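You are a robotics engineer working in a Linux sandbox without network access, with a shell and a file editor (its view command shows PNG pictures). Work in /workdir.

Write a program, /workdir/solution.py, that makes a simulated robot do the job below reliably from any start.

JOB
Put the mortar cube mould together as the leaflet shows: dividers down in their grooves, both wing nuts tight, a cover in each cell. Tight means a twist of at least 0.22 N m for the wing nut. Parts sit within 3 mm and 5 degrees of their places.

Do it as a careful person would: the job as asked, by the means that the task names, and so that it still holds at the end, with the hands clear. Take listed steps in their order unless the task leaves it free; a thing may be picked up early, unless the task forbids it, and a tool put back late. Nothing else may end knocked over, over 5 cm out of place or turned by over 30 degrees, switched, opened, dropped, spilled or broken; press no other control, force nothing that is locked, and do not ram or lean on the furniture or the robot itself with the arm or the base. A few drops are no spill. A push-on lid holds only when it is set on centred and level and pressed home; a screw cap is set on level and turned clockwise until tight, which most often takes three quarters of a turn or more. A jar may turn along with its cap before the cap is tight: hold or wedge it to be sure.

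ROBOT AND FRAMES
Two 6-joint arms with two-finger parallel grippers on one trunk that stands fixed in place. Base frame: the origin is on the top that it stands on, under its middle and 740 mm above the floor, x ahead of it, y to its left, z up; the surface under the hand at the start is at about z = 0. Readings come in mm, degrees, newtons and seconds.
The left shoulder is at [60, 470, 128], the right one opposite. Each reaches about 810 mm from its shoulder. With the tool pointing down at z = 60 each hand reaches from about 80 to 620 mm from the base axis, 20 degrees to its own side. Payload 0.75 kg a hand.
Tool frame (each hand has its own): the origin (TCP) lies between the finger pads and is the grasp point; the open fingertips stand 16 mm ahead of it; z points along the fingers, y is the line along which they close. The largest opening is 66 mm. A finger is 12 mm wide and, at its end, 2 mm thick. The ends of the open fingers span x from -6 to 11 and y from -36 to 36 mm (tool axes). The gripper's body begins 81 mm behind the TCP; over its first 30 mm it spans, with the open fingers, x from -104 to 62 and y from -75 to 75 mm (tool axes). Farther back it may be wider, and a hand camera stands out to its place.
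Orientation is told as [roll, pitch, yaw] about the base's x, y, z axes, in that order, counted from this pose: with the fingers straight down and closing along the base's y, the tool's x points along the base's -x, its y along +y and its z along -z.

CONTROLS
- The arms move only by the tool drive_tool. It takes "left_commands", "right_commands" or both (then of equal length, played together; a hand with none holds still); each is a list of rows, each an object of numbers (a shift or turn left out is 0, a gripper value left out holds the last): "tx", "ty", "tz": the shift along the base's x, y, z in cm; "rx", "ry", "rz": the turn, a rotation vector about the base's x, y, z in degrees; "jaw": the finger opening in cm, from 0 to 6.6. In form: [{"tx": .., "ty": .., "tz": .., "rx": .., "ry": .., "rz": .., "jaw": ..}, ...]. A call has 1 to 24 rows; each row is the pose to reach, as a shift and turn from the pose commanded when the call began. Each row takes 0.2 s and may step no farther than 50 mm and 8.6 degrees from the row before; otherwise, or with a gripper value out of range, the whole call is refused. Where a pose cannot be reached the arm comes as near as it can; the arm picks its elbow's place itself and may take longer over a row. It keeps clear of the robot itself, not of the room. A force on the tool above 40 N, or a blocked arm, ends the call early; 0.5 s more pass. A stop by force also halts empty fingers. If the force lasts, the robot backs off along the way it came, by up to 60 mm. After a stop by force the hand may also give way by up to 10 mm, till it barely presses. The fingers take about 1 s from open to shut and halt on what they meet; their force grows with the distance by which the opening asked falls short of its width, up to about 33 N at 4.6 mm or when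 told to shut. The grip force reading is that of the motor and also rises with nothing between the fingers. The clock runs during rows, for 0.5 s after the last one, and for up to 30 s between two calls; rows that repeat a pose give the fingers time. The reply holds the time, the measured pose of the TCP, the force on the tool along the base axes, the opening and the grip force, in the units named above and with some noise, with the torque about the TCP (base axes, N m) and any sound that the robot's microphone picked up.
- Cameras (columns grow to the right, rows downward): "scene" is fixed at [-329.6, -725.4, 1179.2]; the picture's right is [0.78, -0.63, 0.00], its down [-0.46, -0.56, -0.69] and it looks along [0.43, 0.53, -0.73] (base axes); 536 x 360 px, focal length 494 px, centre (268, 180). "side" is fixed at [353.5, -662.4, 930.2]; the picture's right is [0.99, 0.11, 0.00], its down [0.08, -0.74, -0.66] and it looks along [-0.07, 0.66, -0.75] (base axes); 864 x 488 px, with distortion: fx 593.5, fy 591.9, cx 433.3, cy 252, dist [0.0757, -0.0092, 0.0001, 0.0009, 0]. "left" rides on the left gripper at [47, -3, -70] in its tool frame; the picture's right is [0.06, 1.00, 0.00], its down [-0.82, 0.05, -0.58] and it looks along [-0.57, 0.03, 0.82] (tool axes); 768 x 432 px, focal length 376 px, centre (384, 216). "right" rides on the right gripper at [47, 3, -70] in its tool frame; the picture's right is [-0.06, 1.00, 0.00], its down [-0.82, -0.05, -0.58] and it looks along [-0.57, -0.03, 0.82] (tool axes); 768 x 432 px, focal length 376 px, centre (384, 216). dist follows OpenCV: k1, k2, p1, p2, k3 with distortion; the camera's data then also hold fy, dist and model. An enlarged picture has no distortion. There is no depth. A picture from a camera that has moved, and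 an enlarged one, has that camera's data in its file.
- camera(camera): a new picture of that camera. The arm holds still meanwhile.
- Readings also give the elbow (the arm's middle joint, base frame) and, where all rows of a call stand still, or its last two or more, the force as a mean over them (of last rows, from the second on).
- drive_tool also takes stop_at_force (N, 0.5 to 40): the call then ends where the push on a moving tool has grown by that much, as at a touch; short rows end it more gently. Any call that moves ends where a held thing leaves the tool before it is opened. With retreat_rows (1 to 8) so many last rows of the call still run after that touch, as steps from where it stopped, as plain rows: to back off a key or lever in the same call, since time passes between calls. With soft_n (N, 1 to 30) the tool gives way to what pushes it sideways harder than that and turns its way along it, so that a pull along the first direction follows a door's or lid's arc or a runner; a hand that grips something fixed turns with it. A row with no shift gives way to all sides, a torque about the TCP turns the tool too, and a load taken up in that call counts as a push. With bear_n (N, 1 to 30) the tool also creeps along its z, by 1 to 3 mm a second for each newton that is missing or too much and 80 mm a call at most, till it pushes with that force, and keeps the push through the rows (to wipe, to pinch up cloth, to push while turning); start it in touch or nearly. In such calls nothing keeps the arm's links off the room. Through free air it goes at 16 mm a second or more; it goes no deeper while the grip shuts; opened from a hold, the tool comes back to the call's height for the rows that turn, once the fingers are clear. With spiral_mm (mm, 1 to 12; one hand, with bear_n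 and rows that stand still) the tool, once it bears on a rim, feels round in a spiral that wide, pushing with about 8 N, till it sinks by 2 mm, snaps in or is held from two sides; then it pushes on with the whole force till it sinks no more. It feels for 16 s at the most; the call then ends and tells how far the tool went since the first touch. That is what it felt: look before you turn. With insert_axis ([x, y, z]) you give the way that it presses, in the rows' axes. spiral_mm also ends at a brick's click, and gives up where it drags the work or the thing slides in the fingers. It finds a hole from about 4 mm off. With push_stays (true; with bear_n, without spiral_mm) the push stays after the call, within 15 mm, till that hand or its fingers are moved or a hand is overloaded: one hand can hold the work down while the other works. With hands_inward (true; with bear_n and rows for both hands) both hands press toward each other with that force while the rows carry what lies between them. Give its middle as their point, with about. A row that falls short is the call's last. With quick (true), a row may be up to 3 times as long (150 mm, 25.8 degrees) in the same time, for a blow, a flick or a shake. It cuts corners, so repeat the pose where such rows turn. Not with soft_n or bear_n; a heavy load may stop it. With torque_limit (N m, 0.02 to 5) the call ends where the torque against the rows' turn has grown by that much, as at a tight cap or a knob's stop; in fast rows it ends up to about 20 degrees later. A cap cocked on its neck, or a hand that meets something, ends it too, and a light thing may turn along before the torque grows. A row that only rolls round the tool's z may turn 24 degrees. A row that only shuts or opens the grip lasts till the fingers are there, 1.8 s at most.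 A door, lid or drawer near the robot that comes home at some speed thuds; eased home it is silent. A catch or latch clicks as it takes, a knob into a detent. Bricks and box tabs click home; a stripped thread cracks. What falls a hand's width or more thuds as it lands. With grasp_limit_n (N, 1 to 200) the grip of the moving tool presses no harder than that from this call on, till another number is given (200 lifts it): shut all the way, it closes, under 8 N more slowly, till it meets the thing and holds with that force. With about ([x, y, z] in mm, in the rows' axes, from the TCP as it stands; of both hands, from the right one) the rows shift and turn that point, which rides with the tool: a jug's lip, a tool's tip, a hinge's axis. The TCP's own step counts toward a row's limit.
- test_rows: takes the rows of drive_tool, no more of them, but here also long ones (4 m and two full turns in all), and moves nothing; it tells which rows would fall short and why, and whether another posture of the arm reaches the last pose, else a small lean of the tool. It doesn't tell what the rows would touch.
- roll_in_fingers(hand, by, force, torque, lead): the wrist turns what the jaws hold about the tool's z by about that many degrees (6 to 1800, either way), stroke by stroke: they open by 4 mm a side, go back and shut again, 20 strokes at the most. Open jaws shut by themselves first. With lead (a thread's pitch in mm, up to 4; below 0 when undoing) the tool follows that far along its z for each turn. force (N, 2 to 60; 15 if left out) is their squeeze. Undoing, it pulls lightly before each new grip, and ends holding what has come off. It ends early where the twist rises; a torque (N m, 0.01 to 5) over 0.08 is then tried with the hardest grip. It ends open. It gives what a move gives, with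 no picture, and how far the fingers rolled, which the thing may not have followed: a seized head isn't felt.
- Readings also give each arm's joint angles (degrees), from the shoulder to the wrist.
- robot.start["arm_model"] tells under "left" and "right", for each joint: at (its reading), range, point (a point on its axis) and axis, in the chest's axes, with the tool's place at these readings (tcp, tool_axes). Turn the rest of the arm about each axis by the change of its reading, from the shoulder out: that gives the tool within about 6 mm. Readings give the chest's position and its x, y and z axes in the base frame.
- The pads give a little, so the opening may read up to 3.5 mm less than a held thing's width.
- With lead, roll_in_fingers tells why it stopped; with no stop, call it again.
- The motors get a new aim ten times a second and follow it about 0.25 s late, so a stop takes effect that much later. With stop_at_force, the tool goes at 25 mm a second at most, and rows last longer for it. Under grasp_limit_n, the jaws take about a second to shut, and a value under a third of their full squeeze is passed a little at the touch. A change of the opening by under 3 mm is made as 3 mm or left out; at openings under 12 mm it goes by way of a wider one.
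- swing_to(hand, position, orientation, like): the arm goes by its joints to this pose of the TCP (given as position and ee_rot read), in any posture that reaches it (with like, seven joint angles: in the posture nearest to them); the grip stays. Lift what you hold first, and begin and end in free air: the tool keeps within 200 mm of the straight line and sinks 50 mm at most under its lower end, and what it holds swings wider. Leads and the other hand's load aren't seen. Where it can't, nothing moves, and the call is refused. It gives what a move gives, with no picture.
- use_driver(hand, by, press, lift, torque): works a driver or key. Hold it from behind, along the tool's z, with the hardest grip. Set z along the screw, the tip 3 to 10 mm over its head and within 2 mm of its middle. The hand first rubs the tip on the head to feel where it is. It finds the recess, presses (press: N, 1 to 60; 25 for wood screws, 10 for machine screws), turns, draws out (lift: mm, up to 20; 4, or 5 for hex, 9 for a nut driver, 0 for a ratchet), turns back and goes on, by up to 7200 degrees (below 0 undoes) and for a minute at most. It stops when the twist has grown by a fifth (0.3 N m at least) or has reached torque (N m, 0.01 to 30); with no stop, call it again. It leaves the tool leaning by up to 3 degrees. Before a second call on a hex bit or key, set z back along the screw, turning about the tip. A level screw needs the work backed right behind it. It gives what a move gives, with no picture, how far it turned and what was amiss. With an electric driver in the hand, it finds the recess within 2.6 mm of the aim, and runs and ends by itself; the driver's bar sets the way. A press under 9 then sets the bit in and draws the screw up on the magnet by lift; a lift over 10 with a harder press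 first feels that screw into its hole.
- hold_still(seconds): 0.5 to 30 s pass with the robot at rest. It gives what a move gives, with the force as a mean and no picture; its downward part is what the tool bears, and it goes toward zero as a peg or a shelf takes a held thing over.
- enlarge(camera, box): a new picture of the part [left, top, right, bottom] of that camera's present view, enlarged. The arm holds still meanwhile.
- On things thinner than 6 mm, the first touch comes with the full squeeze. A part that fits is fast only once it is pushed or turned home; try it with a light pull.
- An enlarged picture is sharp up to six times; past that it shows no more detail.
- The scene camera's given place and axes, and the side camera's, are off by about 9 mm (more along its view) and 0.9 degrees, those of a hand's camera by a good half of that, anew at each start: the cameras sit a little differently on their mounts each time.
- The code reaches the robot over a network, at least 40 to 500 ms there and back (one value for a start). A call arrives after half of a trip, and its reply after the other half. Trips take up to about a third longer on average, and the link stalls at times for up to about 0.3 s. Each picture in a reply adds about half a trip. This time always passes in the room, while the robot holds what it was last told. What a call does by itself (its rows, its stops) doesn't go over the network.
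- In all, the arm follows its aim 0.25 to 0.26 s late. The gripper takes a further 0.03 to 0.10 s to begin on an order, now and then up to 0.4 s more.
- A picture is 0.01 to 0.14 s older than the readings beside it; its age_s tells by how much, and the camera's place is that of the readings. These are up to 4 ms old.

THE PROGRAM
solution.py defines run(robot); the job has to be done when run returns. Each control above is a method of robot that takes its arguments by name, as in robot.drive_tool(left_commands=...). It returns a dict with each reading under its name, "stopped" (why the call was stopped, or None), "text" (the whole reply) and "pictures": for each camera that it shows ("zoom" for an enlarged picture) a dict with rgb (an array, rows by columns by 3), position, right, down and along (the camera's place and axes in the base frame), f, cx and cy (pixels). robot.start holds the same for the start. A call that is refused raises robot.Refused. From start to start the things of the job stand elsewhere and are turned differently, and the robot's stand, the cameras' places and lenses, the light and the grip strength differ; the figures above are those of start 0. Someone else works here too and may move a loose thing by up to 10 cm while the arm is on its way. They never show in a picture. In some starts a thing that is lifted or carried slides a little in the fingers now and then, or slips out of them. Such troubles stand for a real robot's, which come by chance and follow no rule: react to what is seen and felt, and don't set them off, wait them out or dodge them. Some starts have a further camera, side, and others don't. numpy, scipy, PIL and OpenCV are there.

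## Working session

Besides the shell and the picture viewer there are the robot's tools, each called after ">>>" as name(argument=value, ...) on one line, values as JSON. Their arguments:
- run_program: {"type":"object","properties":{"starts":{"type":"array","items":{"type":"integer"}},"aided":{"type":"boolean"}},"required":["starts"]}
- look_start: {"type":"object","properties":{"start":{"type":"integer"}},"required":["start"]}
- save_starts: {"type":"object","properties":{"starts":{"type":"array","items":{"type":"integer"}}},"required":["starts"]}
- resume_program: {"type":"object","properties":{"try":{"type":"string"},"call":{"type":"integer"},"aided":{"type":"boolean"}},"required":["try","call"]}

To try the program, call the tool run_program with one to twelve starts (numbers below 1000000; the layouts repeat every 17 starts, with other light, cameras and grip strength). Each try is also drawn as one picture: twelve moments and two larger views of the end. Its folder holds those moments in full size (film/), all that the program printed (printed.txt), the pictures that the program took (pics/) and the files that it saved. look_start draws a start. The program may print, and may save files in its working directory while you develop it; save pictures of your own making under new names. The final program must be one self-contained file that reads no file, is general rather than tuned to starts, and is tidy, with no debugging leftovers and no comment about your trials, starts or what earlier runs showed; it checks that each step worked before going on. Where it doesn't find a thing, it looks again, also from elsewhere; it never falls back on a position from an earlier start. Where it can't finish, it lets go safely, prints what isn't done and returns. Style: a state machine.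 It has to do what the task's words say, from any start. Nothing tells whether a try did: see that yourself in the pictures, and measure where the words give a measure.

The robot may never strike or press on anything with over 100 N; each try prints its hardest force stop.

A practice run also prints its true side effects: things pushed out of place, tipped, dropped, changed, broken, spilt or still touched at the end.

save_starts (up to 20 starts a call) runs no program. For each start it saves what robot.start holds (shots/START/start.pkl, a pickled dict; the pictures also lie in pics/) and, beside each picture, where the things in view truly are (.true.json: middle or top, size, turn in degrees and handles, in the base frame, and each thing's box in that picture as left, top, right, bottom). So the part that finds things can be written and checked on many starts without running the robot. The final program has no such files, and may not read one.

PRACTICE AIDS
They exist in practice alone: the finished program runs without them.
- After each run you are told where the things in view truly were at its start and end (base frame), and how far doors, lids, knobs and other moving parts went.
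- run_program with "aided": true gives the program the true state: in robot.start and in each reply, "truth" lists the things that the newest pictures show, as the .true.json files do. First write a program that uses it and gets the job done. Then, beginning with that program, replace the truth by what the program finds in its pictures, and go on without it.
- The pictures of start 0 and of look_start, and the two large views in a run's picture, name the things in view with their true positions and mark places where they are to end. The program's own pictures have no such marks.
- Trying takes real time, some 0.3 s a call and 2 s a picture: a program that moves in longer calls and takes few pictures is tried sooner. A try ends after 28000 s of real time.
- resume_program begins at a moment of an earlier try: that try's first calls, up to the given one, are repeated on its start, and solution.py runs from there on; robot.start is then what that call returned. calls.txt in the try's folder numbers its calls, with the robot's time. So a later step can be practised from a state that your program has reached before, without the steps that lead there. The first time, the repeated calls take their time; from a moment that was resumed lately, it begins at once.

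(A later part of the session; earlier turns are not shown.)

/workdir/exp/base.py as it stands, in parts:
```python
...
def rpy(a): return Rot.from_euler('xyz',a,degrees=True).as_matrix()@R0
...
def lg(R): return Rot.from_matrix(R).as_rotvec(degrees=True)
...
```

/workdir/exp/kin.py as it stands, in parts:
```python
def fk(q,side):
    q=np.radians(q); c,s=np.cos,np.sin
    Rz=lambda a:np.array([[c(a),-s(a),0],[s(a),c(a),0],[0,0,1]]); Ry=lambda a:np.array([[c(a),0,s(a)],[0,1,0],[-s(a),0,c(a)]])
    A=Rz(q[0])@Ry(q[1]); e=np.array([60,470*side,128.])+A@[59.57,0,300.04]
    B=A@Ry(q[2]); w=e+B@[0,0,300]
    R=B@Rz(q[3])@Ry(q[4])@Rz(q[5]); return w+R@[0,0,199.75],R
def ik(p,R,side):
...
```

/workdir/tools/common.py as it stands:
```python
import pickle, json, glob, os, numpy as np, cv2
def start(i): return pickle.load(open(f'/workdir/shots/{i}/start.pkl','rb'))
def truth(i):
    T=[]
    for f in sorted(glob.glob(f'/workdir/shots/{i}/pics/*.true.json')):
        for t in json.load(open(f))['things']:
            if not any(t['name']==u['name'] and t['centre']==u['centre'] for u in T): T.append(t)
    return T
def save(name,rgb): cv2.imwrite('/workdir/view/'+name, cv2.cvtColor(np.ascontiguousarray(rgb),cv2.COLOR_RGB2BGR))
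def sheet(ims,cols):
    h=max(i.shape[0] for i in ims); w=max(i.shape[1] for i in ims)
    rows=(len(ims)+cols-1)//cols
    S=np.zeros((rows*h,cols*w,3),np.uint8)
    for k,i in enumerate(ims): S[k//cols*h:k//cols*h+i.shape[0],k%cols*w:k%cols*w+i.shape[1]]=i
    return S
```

>>> run_program(starts=[2], aided=true)

```text
start 2: the program ran to its end; ended at 591 s after 333 calls; force stops 0; side effects: none; picture: runs/005_start2/film.png
truly, at the start (base frame, mm): mould plate middle [345.0, 42.0, 49.0], turned 88.0 degrees; mould wall middle [493.0, 240.0, 25.0], turned -100.0 degrees; mould wall middle [475.0, -25.0, 25.0], turned 87.0 degrees; divider middle [231.0, 402.0, 31.0], turned -71.0 degrees; divider middle [243.0, 368.0, 31.0], turned -71.0 degrees; divider middle [255.0, 334.0, 31.0], turned -71.0 degrees; divider middle [267.0, 300.0, 31.0], turned -71.0 degrees; filling collar middle [391.0, -209.0, 10.0], turned 169.0 degrees; spacer middle [230.0, 215.0, 10.0], turned 120.0 degrees; spacer middle [186.0, -112.0, 10.0], turned -54.0 degrees; cell cover middle [403.0, 310.0, 20.0], turned 8.0 degrees; cell cover middle [269.0, 485.0, 20.0], turned -111.0 degrees; cell cover middle [448.0, 521.0, 20.0], turned -17.0 degrees; wing nut middle [242.0, -32.0, 9.0], turned -150.0 degrees; wing nut middle [189.0, 114.0, 9.0], turned 159.0 degrees; pier brick middle [438.0, -359.0, 17.0], turned 93.0 degrees
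truly, at the end (base frame, mm): mould plate middle [345.0, 42.0, 49.0], turned 88.0 degrees; mould wall middle [493.0, 240.0, 25.0], turned -100.0 degrees; mould wall middle [475.0, -25.0, 25.0], turned 87.0 degrees; divider middle [231.0, 402.0, 31.0], turned -71.0 degrees; divider middle [243.0, 368.0, 31.0], turned -71.0 degrees; divider middle [255.0, 334.0, 31.0], turned -71.0 degrees; divider middle [267.0, 300.0, 31.0], turned -71.0 degrees; filling collar middle [391.0, -209.0, 10.0], turned 169.0 degrees; spacer middle [230.0, 215.0, 10.0], turned 120.0 degrees; spacer middle [186.0, -112.0, 10.0], turned -54.0 degrees; cell cover middle [403.0, 310.0, 20.0], turned 8.0 degrees; cell cover middle [269.0, 485.0, 20.0], turned -111.0 degrees; cell cover middle [448.0, 521.0, 20.0], turned -17.0 degrees; wing nut middle [242.0, -32.0, 9.0], turned -150.0 degrees; wing nut middle [189.0, 114.0, 9.0], turned 159.0 degrees; arch brick middle [253.0, -415.0, 28.0], turned -93.0 degrees
0.3] F [13.2, 11.3, 4.1] gap 66.0 None rt 0.9
via right t 530.0 cmd [ 389.  -191.4  175.1] err [ 15.9   0.5 -12.2] [-0.1 -0.4  0.4] F [13.6, 10.7, 2.9] gap 66.0 None rt 0.8
cal right t 533.5 cmd [344.5 -70.1 195. ] err [15.1 -0.9 -1.2] [-2.6 -1.3  0.1] F [-11.6, -17.4, -7.9] gap 66.0 None rt 0.8
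via right t 537.2 cmd [344.5 -70.1 195. ] err [ 15.1   2.3 -17.5] [-0.6 -0.5 -0.2] F [11.8, 17.2, 4.5] gap 66.0 None rt 0.9
cal right t 539.5 cmd [ 306.1 -182.5  190.2] err [14.3  1.5 -8.7] [1.  1.  0.3] F [9.0, 10.2, 3.6] gap 66.0 None rt 0.6
cal right t 542.2 cmd [325.7 -85.8 171.5] err [14.3 -1.4 -1.3] [2.2 1.3 0.2] F [-10.1, -16.7, -5.7] gap 66.0 None rt 0.6
via right t 546.0 cmd [325.7 -85.9 171.5] err [14.6 -0.3 -1.5] [-0.3 -1.6  1.4] F [-4.6, -11.7, -2.8] gap 66.0 None rt 0.9
cal right t 548.5 cmd [ 277.6 -128.2  209. ] err [ 14.8   1.9 -10.6] [-2.9 -1.4  0.6] F [10.0, 14.6, 4.3] gap 66.0 None rt 0.6
via right t 552.2 cmd [ 277.6 -128.2  209. ] err [15.3  2.3 -9.4] [ 0.7  0.2 -0.2] F [2.7, 4.8, -2.7] gap 66.0 None rt 0.9
cal right t 554.9 cmd [293.5 -89.3 166. ] err [13.2 -3.2 -0.5] [1.3 1.9 0.1] F [-6.6, -11.6, -2.4] gap 66.0 None rt 0.6
cal right t 557.6 cmd [ 303.6 -283.4  181.4] err [16.9  1.8 -3.3] [1.6 2.1 0.4] F [9.9, 7.9, 0.9] gap 66.0 None rt 0.6
cal right t 561.5 cmd [ 424.1 -248.4  158.2] err [12.4 -0.3  0. ] [-0.5  3.3  0.3] F [-13.5, -6.7, -3.4] gap 66.0 None rt 0.9
via right t 565.1 cmd [ 424.1 -248.4  158.2] err [ 15.1   0.7 -12. ] [1.5 2.4 0.3] F [14.6, 7.4, 1.8] gap 66.0 None rt 0.9
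via right t 568.4 cmd [ 424.1 -248.4  158.2] err [ 15.    0.3 -11.4] [-0.7 -0.6  0.5] F [7.7, 4.3, -3.1] gap 66.0 None rt 0.8
cal right t 571.7 cmd [313.6 -69.3 209.1] err [15.1 -0.9 -1.1] [-3.1 -0.9  0.2] F [-10.0, -16.6, -7.9] gap 66.0 None rt 0.9
cal right t 573.5 cmd [277.1 -79.4 201.5] err [ 15.8   3.2 -13.4] [-4.6  0.3  0.4] F [10.3, 17.6, 5.5] gap 66.0 None rt 0.4
via right t 577.2 cmd [277.1 -79.4 201.5] err [ 15.3   2.8 -13.4] [-1.3 -1.1 -0. ] F [8.3, 14.2, 4.3] gap 66.0 None rt 0.8
cal right t 580.3 cmd [298.4 -96.  217.4] err [14.3  0.4 -0.8] [2.3 0.4 0.1] F [-4.1, -7.5, -2.8] gap 66.0 None rt 0.7
cal right t 584.4 cmd [ 308.7 -179.1  197.2] err [14.7  2.6 -8.2] [-1.3 -1.1  0.4] F [9.2, 11.0, 4.0] gap 66.0 None rt 1.0
cal right t 587.1 cmd [279.1  -2.  156.6] err [14.2 -1.9 -1.9] [-0.8 -2.2  0.4] F [-2.2, -4.7, 2.3] gap 66.0 None rt 0.6
 right t 590.5 cmd [ 300. -400.  300.] err [17.   2.2 -4.1] [ 0.  -1.   0.4] F [1.7, 1.2, -6.6] gap 66.0 None rt 0.8
```

```bash
cd /workdir; grep -n right runs/005_start2/printed.txt | head -14; head -3 runs/005_start2/printed.txt; cd tools; python3 -c "
from common import *
D=pickle.load(open('/workdir/runs/005_start2/log.pkl','rb'))
for l in D['log']:
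    if l['kind']=='move' and l['hand']=='right':
        t=[x for x in l['reply']['text'].split('\n') if ':' not in x or not x.startswith(('left','right','chest','time'))]
        if t: print(l['p'],t)
g=lambda l:list(l['reply']['pictures'].values())[0]['rgb']
def br(im): return (255*np.clip(im/255.*1.1,0,1)**0.7).astype(np.uint8)
G=[l for l in D['log'] if l['kind']=='shot' and l['tag'].startswith('gap')]
save('a.png',br(sheet([g(G[i]) for i in (0,2,3,5)],2)))
G=[l for l in D['log'] if l['tag']=='grip']
save('b.png',br(sheet([g(G[i])[:,150:750] for i in (0,2,4)],3)))
"
```

```text
4: right t 3.4 cmd [ 330. -470.  300.] err [ 3.6 -0.8 -5.1] [-0.   0.9 -0.1] F [2.5, 0.5, -7.0] gap 66.0 None rt 0.4
5: right t 6.1 cmd [ 150. -750.  300.] err [21.6 37.7  2.3] [ 0.  -0.1  8.9] F [-2.4, 8.2, -6.7] gap 66.0 None rt 0.7
101: right t 315.5 cmd [ 330. -470.  300.] err [19.4 32.8  2.2] [-0.3  0.1  8.1] F [-8.4, -2.6, -5.9] gap 66.0 None rt 0.8
102: right t 318.9 cmd [330. -48. 230.] err [23.3 11.9  2.2] [0.2 0.3 3.5] F [-5.5, -7.7, -2.5] gap 66.0 None rt 0.9
103: right t 320.4 cmd [345. -28. 135.] err [21.1 11.5 -6.9] [-0.6  0.9  3.6] F [9.5, 12.9, 5.3] gap 66.0 None rt 0.4
104:gap right t 322.9 cmd [345. -28. 135.] err [21.  11.4 -7.2] [-0.7  0.9  3.6] F [7.0, 10.3, 4.5] gap 66.0 None rt 0.5
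105:gap right t 325.9 cmd [345. -28. 135.] err [20.5 11.8 -9.1] [-0.6  1.   4. ] F [5.2, 9.4, 2.0] gap 49.9 None rt 0.6
106:gap right t 329.0 cmd [345. -28. 135.] err [20.4 11.7 -9.6] [-0.6  1.1  4. ] F [-0.2, 0.6, -1.0] gap 35.0 None rt 0.6
107:gap right t 332.0 cmd [345. -28. 135.] err [20.6 11.8 -9. ] [-0.4  1.1  4. ] F [-5.7, -7.1, -4.9] gap 19.9 None rt 0.7
108:gap right t 335.0 cmd [345. -28. 135.] err [21.  11.8 -4. ] [-0.3  0.9  4. ] F [-9.8, -15.3, -4.5] gap 10.1 None rt 0.6
109:gap right t 338.0 cmd [345. -28. 135.] err [21.3 11.5 -4.3] [-0.5  0.8  3.9] F [5.8, 8.5, 3.8] gap 0.0 None rt 0.6
110: right t 340.5 cmd [330. -48. 200.] err [ 23.2  13.2 -19.1] [-1.5  1.8  4. ] F [1.0, 2.3, -6.5] gap 66.0 None rt 0.5
111: right t 341.6 cmd [330. -88. 200.] err [ 21.   13.4 -13.2] [-1.2  1.7  4. ] F [13.1, 19.4, 4.9] gap 66.0 None rt 0.3
112: right t 345.7 cmd [330. -88. 200.] err [22.3 12.2 -8.7] [-1.7  0.6  4.1] F [-4.2, -6.6, -7.6] gap 66.0 None rt 0.9
[-0.01130838 -0.03399213  0.39931465] [-0.12008259  0.00427824 -0.01244689] [-0.07164051  0.01934983  0.05965609  0.11098307 -0.03192549 -0.06946232]
[-0.07217942  0.14750636 -0.40023084] [ 0.0013468   0.09966086 -0.00802587] [-0.02415981 -0.05872177 -0.01030268 -0.00163583 -0.03058136 -0.03209265]
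 left t 1.9 cmd [250. 520. 300.] err [ 2.1  0.8 -1.5] [-0.6  0.5  0.2] F [5.2, -0.2, -0.9] gap 66.0 None rt 0.7
```

View /workdir/view/a.png

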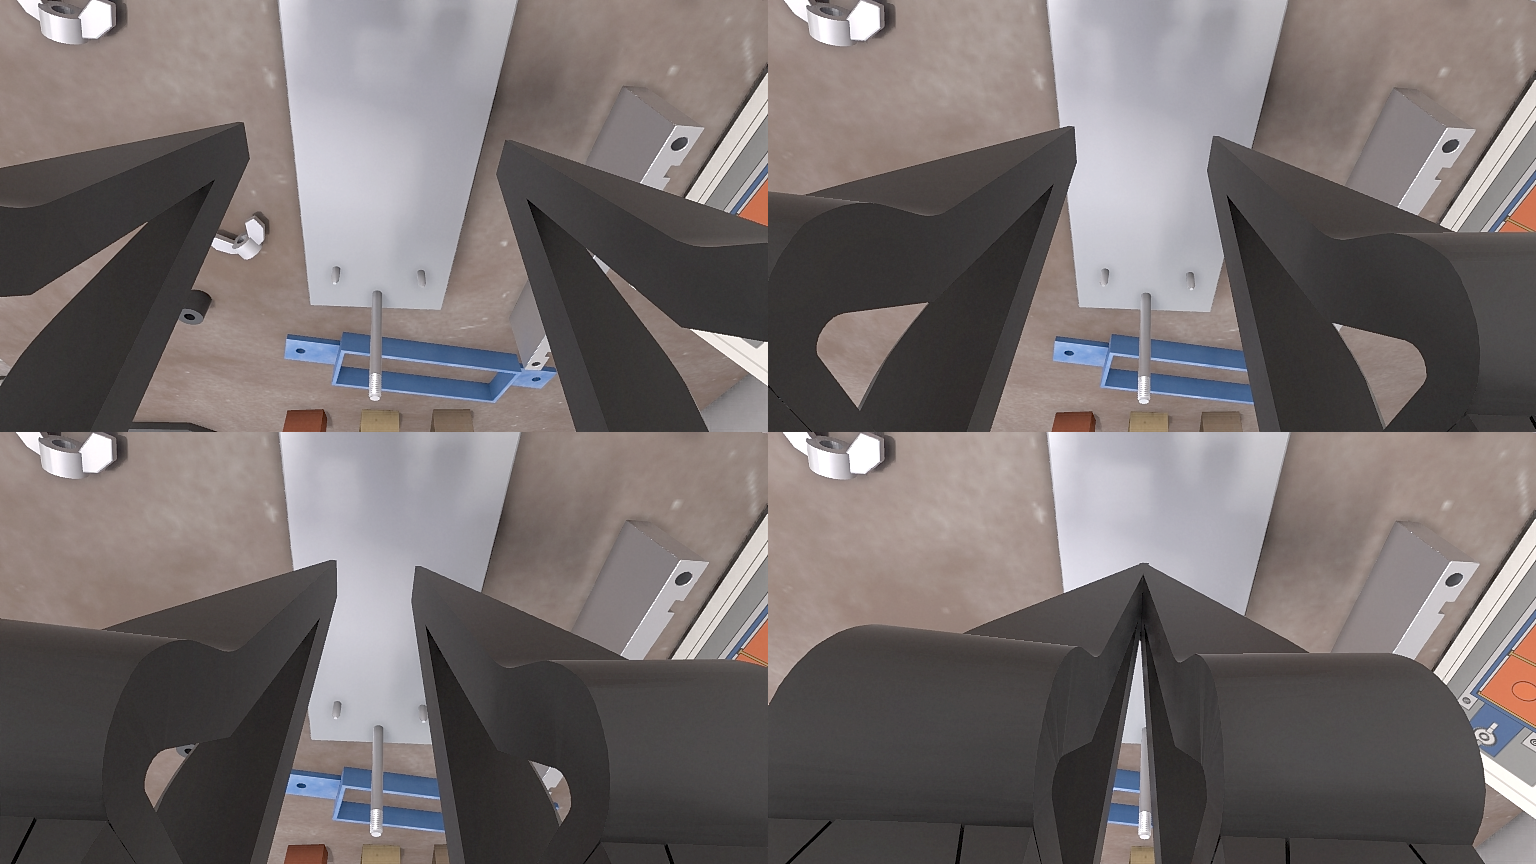

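View /workdir/view/b.png

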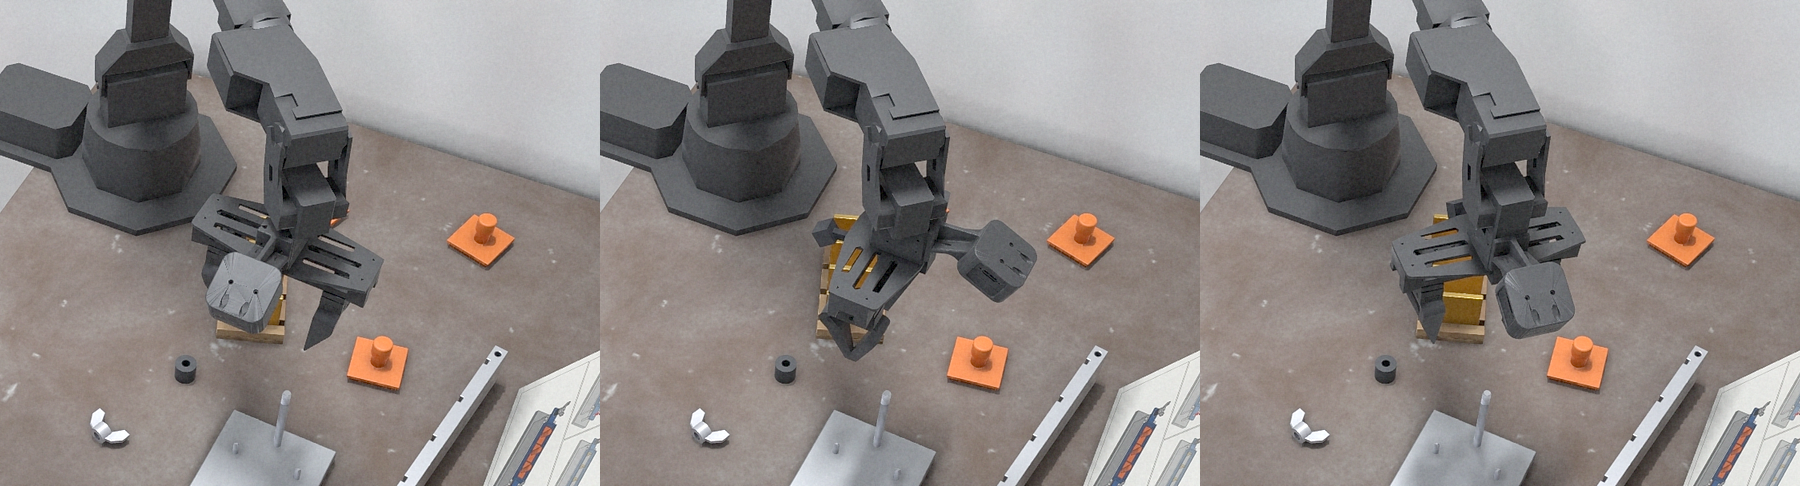

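```bash
cd /workdir; grep -n "left" runs/005_start2/printed.txt | head -14; cat > tools/j.py <<'EOF'
import sys; exec(open('/workdir/exp/base.py').read()); exec(open('/workdir/exp/kin.py').read())
np.set_printoptions(precision=2,suppress=True,linewidth=200)
D=pickle.load(open(sys.argv[1],'rb')); a,b=int(sys.argv[2]),int(sys.argv[3])
M=[l for l in D['log'] if l['kind']=='move']
prev=None
for l in M[a:b]:
    h=l['hand']; sd=1 if h=='left' else -1; r=l['reply']
    qc=ik(l['p'],l['R'],sd); qm=ik(np.array(r[h+'_position']),rpy(r[h+'_ee_rot']),sd)
    p=np.array(r[h+'_position'])
    J=np.zeros((6,6))
    p0,Ra=fk(qm,sd)
    for j in range(6):
        q=qm.copy(); q[j]+=0.01; p1,Rb=fk(q,sd); J[:3,j]=(p1-p0)/np.radians(0.01)/1000; J[3:,j]=lg(Rb@Ra.T)/0.01
    tau=J.T@np.r_[r[h+'_force'],r[h+'_torque']]
    print(l['tag'],h[0],'dq',qc-prev if prev is not None else '','e',qm-qc,'tau',tau); prev=qc
EOF
python3 tools/j.py runs/005_start2/log.pkl 3 45
```

```text
3: left t 1.9 cmd [250. 520. 300.] err [ 2.1  0.8 -1.5] [-0.6  0.5  0.2] F [5.2, -0.2, -0.9] gap 66.0 None rt 0.7
6: left t 20.0 cmd [330. 132. 230.] err [-0.6  2.6 -3.1] [-0.   0.9  0.3] F [-10.1, 14.6, -8.7] gap 66.0 None rt 0.8
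7: left t 21.5 cmd [345. 112. 135.] err [-0.1  1.1  3.7] [-0.4  0.5  0.2] F [2.9, -2.5, 7.1] gap 66.0 None rt 0.3
8:gap left t 24.1 cmd [345. 112. 135.] err [-0.3  1.2  2. ] [-0.3  0.6  0.2] F [0.4, 0.5, 5.4] gap 66.0 None rt 0.6
9:gap left t 27.1 cmd [345. 112. 135.] err [-0.6  1.3  1.2] [-0.2  0.7  0.2] F [-1.3, 2.9, 3.1] gap 49.9 None rt 0.5
10:gap left t 30.1 cmd [345. 112. 135.] err [-0.7  1.4  0.8] [-0.1  0.7  0.1] F [-1.3, 3.0, 2.7] gap 35.0 None rt 0.5
11:gap left t 33.1 cmd [345. 112. 135.] err [-0.8  1.4  0.4] [-0.1  0.7  0.1] F [-3.2, 4.8, 0.2] gap 19.9 None rt 0.5
12:gap left t 36.1 cmd [345. 112. 135.] err [-1.1  1.2  0. ] [-0.   0.8  0.1] F [-3.0, 5.5, 1.6] gap 10.1 None rt 0.5
13:gap left t 39.1 cmd [345. 112. 135.] err [-1.   0.8 -1. ] [0.1 0.8 0.1] F [-6.5, 9.6, -1.9] gap 0.0 None rt 0.5
14: left t 41.5 cmd [330. 132. 200.] err [ -0.7  -0.3 -16.9] [1.4 2.1 0. ] F [-0.3, 0.4, -8.6] gap 66.0 None rt 0.5
15: left t 42.7 cmd [330. 172. 200.] err [ 0.2 -1.  -9.8] [0.9 1.8 0.1] F [12.0, -13.5, 5.2] gap 66.0 None rt 0.3
16: left t 46.8 cmd [330. 172. 200.] err [  1.4  -0.8 -10. ] [ 1.2  0.8 -0.1] F [5.6, -5.3, -0.6] gap 66.0 None rt 0.8
17: left t 49.7 cmd [330. 172. 200.] err [ 0.8 -1.1 -9.4] [0.8 1.1 0.2] F [5.3, -7.0, 0.7] gap 66.0 None rt 0.5
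18:via left t 53.6 cmd [330. 172. 200.] err [-0.8  1.3 -8.3] [1.2 1.9 0.5] F [-4.0, 2.9, -5.7] gap 66.0 None rt 0.8
 l dq  e [ 0.48 -0.15  0.82 -0.7  -0.1   0.12] tau [ 0.56  1.74  5.46  0.23  3.27 -0.01]
 l dq [ -0.1    6.09   9.1    0.   -15.19  -0.1 ] e [ 0.36 -0.31 -0.23 -0.65  0.55  0.27] tau [ 0.36 -2.8  -2.64  0.05 -0.35 -0.04]
gap l dq [0. 0. 0. 0. 0. 0.] e [ 0.35 -0.2  -0.08 -0.67  0.42  0.27] tau [ 0.32 -2.11 -1.2   0.05  0.39 -0.03]
gap l dq [0. 0. 0. 0. 0. 0.] e [ 0.34 -0.12 -0.04 -0.68  0.44  0.25] tau [ 0.32 -1.36 -0.06  0.08  0.69  0.04]
gap l dq [0. 0. 0. 0. 0. 0.] e [ 0.31 -0.08 -0.02 -0.62  0.47  0.31] tau [ 0.37 -1.21  0.04  0.09  0.67  0.02]
gap l dq [0. 0. 0. 0. 0. 0.] e [ 0.3  -0.08  0.05 -0.62  0.39  0.3 ] tau [ 0.22 -0.32  1.2   0.03  0.96  0.  ]
gap l dq [0. 0. 0. 0. 0. 0.] e [ 0.26  0.02 -0.03 -0.63  0.51  0.27] tau [ 0.5  -0.99  0.87  0.12  1.02 -0.01]
gap l dq [0. 0. 0. 0. 0. 0.] e [ 0.21  0.19 -0.09 -0.57  0.48  0.21] tau [0.41 0.49 3.17 0.13 1.99 0.  ]
 l dq [ 0.1  -6.34 -3.01 -0.    9.35  0.1 ] e [ 0.25  1.81  0.64 -0.76 -0.03  0.25] tau [ 0.06  3.28  2.2   0.06 -0.39 -0.05]
 l dq [ 3.56 -6.1   8.5   0.   -2.4   3.56] e [ 0.28  1.57 -0.24 -0.72  0.54  0.21] tau [-0.05 -0.61 -5.19 -0.01 -3.21 -0.02]
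 l dq [  0.   0.   0.  -0.   0. -90.] e [-0.04  1.4   0.03  0.21 -0.    0.06] tau [ 0.19  0.64 -1.62  0.05 -1.62  0.04]
 l dq [ 0.  0.  0.  0.  0. 45.] e [ 0.11  1.33  0.01 -0.27  0.05 -0.07] tau [-0.28  0.24 -2.19 -0.04 -1.77 -0.03]
via l dq [ 0. -0.  0. -0. -0. 90.] e [ 0.35  1.29 -0.13 -0.61  1.01 -0.11] tau [-0.36  1.99  2.75 -0.29  0.93 -0.05]
cal l dq [  1.89  20.22 -26.63   1.21  10.57  64.83] e [-0.16  1.   -1.18 -0.05  1.87 -0.33] tau [ 0.04  2.64  6.05 -0.14  3.91 -0.02]
via l dq [  0.  -0.   0.  -0.  -0. -90.] e [ 0.21  1.22 -0.77 -0.78  0.9   0.68] tau [-0.15 -1.62 -3.08  0.01 -1.71 -0.  ]
via l dq [  0.   0.   0.  -0.   0. -90.] e [ 0.12  1.09  0.58 -0.09 -0.62  0.47] tau [-0.33 -1.16 -3.61 -0.04 -2.73  0.02]
cal l dq [ -5.06 -27.49  41.21  -1.36 -18.69 -40.83] e [-0.11  1.24 -0.15  0.43  0.15 -0.14] tau [ 0.8  -0.06 -4.66  0.55 -2.83  0.05]
via l dq [ 0. -0.  0. -0. -0. 90.] e [ 0.24  1.14  0.07 -0.54  0.08 -0.3 ] tau [ 0.11  0.81 -1.25 -0.04 -1.6  -0.04]
cal l dq [ 10.77 -19.55  15.66  -9.87  -4.71  11.41] e [ 0.06  1.04 -0.33 -0.23  0.52 -0.16] tau [ 0.15 -0.14 -4.14 -0.24 -2.28  0.03]
cal l dq [ 44.19  16.15 -16.88  10.02  10.15  50.42] e [ 0.09 -0.13  0.42 -0.8   0.53  0.33] tau [-0.18  1.14  4.68 -0.18  2.28 -0.03]
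cal l dq [-55.57  12.91 -13.2    0.     0.29 -54.3 ] e [ 0.54 -0.41  0.95 -0.7  -0.15  0.59] tau [0.33 1.31 5.14 0.22 2.79 0.05]
via l dq [ -0.  -0.   0.   0.  -0. -90.] e [-0.03 -0.18  0.68  0.1  -0.33  0.05] tau [0.34 0.03 1.67 0.07 1.17 0.04]
cal l dq [  2.65 -26.73  38.26  -0.   -11.53 -38.55] e [-0.88  1.11 -0.65  0.72  0.78 -0.62] tau [-0.14 -0.34 -4.22 -0.15 -2.34 -0.02]
cal l dq [  7.45  34.02 -48.29   0.    14.27 -32.77] e [-0.59  0.12  0.22  0.75  0.76 -0.24] tau [-0.64  1.89  5.61 -0.25  3.19  0.01]
cal l dq [12.19 -4.48 11.47 -0.   -6.99 -5.57] e [-0.52  1.97 -0.59  0.72  1.07 -0.11] tau [-0.27 -0.44 -4.81  0.04 -3.04  0.08]
via l dq [ 0. -0.  0.  0. -0. 90.] e [-0.28  1.48  0.26  0.34 -0.29 -0.48] tau [-0.35  0.87 -2.32 -0.2  -2.37 -0.02]
via l dq [ 0.  0.  0.  0.  0. 90.] e [ 0.22  1.35  0.28 -0.77  0.52  0.09] tau [-0.59  1.82  0.76 -0.19 -0.46 -0.03]
cal l dq [ 12.8  -24.29  25.34  -0.    -1.05  22.99] e [ 0.24  1.26 -0.54 -0.64  0.64  0.42] tau [-0.27 -0.37 -3.89 -0.2  -2.7  -0.03]
cal l dq [-31.74  22.06 -21.44  14.03 -14.47 -15.04] e [ 0.36 -0.09  0.6  -0.99  0.75  0.73] tau [ 1.05  1.62  5.57 -0.24  3.58  0.01]
cal l dq [ -0.5  -26.79  21.29 -20.    36.01 -70.98] e [ 0.21  0.76 -0.28 -0.05 -0.27  0.47] tau [ 0.08 -0.05 -3.97 -0.17 -2.67 -0.  ]
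cal l dq [-14.89  28.29 -23.95   5.96 -21.    -5.11] e [ 0.18 -0.41  1.05 -0.18 -0.28  0.26] tau [0.1  0.89 3.66 0.06 2.53 0.02]
cal l dq [ 21.76 -18.08  19.74  -0.    -1.66 -96.7 ] e [-0.66  1.43 -0.68  0.75  0.69 -0.32] tau [-0.34 -0.42 -4.55 -0.02 -3.11  0.06]
via l dq [ 0. -0.  0. -0. -0. 90.] e [-0.06  0.85  0.14 -0.02 -0.05 -0.25] tau [-0.09  0.32 -2.05  0.03 -1.77 -0.02]
cal l dq [ 15.34  -1.69  -3.26 -14.7   -2.66  66.17] e [ 0.28  0.19  0.72 -0.72 -0.03  0.23] tau [-0.77  1.63  3.36  0.21  1.02  0.01]
cal l dq [-21.28  27.09 -25.66  14.7    6.18   6.18] e [ 0.42 -0.2   0.55 -0.78  0.28  0.14] tau [-0.02  1.45  5.42 -0.01  3.42 -0.04]
via l dq [  0.  -0.   0.   0.  -0. -90.] e [ 0.03 -0.11  0.47  0.22 -0.41  0.1 ] tau [-0.06 -0.25  0.23  0.    0.11  0.05]
cal l dq [  5.56 -13.37  13.71  -0.    -0.34 -51.02] e [-0.35  1.76 -0.49  0.6   0.29 -0.17] tau [-0.16  0.11 -4.25  0.05 -3.46  0.04]
cal l dq [-20.74 -13.26  15.5   -0.    -2.24  86.29] e [ 0.18  1.19 -0.19 -0.05 -0.08 -0.34] tau [ 0.45 -0.31 -4.54  0.24 -2.8  -0.01]
via l dq [  0.  -0.   0.  -0.  -0. -90.] e [-0.32  0.87  0.12  0.64  0.11 -0.08] tau [ 0.57  0.76 -0.92  0.35 -1.24  0.03]
cal l dq [  4.12   0.62  -6.6  -10.86  -4.58 -19.82] e [-0.68  0.42  0.13  1.24  0.95 -0.65] tau [-0.69  1.76  4.3   0.12  2.23  0.06]
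via l dq [ 0. -0.  0. -0. -0. 90.] e [-0.26  0.35  0.12  0.33  0.06 -0.59] tau [-0.34  0.35 -0.01 -0.2  -0.15 -0.  ]
cal l dq [ 32.59   8.84   3.8  -12.88   3.36  12.93] e [-0.3  -0.82  0.69  0.3  -0.6  -0.49] tau [-0.94 -0.21  1.67  0.05  0.89 -0.01]
```

```bash
cd /workdir/tools; cat > ortho.py <<'EOF'
from common import *
def ortho(c,centre,yaw,z,w,h,s):
    a=np.radians(yaw); ex=np.array([np.cos(a),np.sin(a),0]); ey=np.array([-np.sin(a),np.cos(a),0])
    X,Y=np.meshgrid((np.arange(int(w*s))+.5)/s-w/2,h/2-(np.arange(int(h*s))+.5)/s)
    P=np.array([centre[0],centre[1],z])+X[...,None]*ex+Y[...,None]*ey-c['position']
    d=P@c['along']; u=c['cx']+c['f']*(P@c['right'])/d-.5; v=c['cy']+c['f']*(P@c['down'])/d-.5
    return cv2.remap(c['rgb'],u.astype('f4'),v.astype('f4'),cv2.INTER_CUBIC)
def hit(c,u,v,z):
    d=c['along']+c['right']*(u-c['cx'])/c['f']+c['down']*(v-c['cy'])/c['f']; return c['position']+d*(z-c['position'][2])/d[2]
if __name__=='__main__':
    D=pickle.load(open('/workdir/runs/003_start2/log.pkl','rb'))
    g=lambda i:list(D['log'][i]['reply']['pictures'].values())[0]
    np.set_printoptions(precision=1,suppress=True)
    c=g(39); f=lambda u,v,z:hit(c,u-864,v,z)
    A,B=f(1154,246,10),f(1421,372,10); ex=(B-A)/np.linalg.norm(B-A); ey=np.cross([0,0,1],ex); print('w',np.linalg.norm(B-A))
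    L=lambda P:np.array([(P-(A+B)/2)@ex,(P-(A+B)/2)@ey])
    print('stud',L(f(1307,269,10)),'top',L(f(1315,166,97)),'pins',L(f(1262,173,10)),L(f(1418,247,10)),[L(f(1263,155,z)) for z in (20,22,24,26)],'bottom',[L(f(1154,264,z)) for z in (0,-2)])
    ims=[ortho(g(43),hit(g(43),1312-864,715-486,50),87,50,100,40,8),ortho(g(44),hit(g(44),442,711-486,6),169,6,100,80,8),ortho(g(36),hit(g(36),1314-864,720-486,9),-150,10.5,60,40,13),ortho(g(36),hit(g(36),1084-864,808-486,20),0,20,60,40,13)]
    for im,s in zip(ims,(8,8,13,13)):
        h,w=im.shape[:2]
        for k in range(-10,11):
            for j in range(-10,11): cv2.circle(im,(int(w/2+k*5*s),int(h/2+j*5*s)),2 if k%2==0 and j%2==0 else 1,(255,0,0),-1)
    save('a.png',np.hstack([np.vstack(ims[:2]),np.vstack(ims[2:])[40:1000]]))
EOF
python3 ortho.py
```

```text
w 108.9535170936348
stud [ 0.1 17.6] top [ 0.4 16.5] pins [-32.2  45.2] [32.8 44.4] [array([-33.2,  47.5]), array([-32.8,  46.6]), array([-32.4,  45.7]), array([-32. ,  44.8])] bottom [array([-53.3,  -2.4]), array([-53.8,  -1.6])]
```

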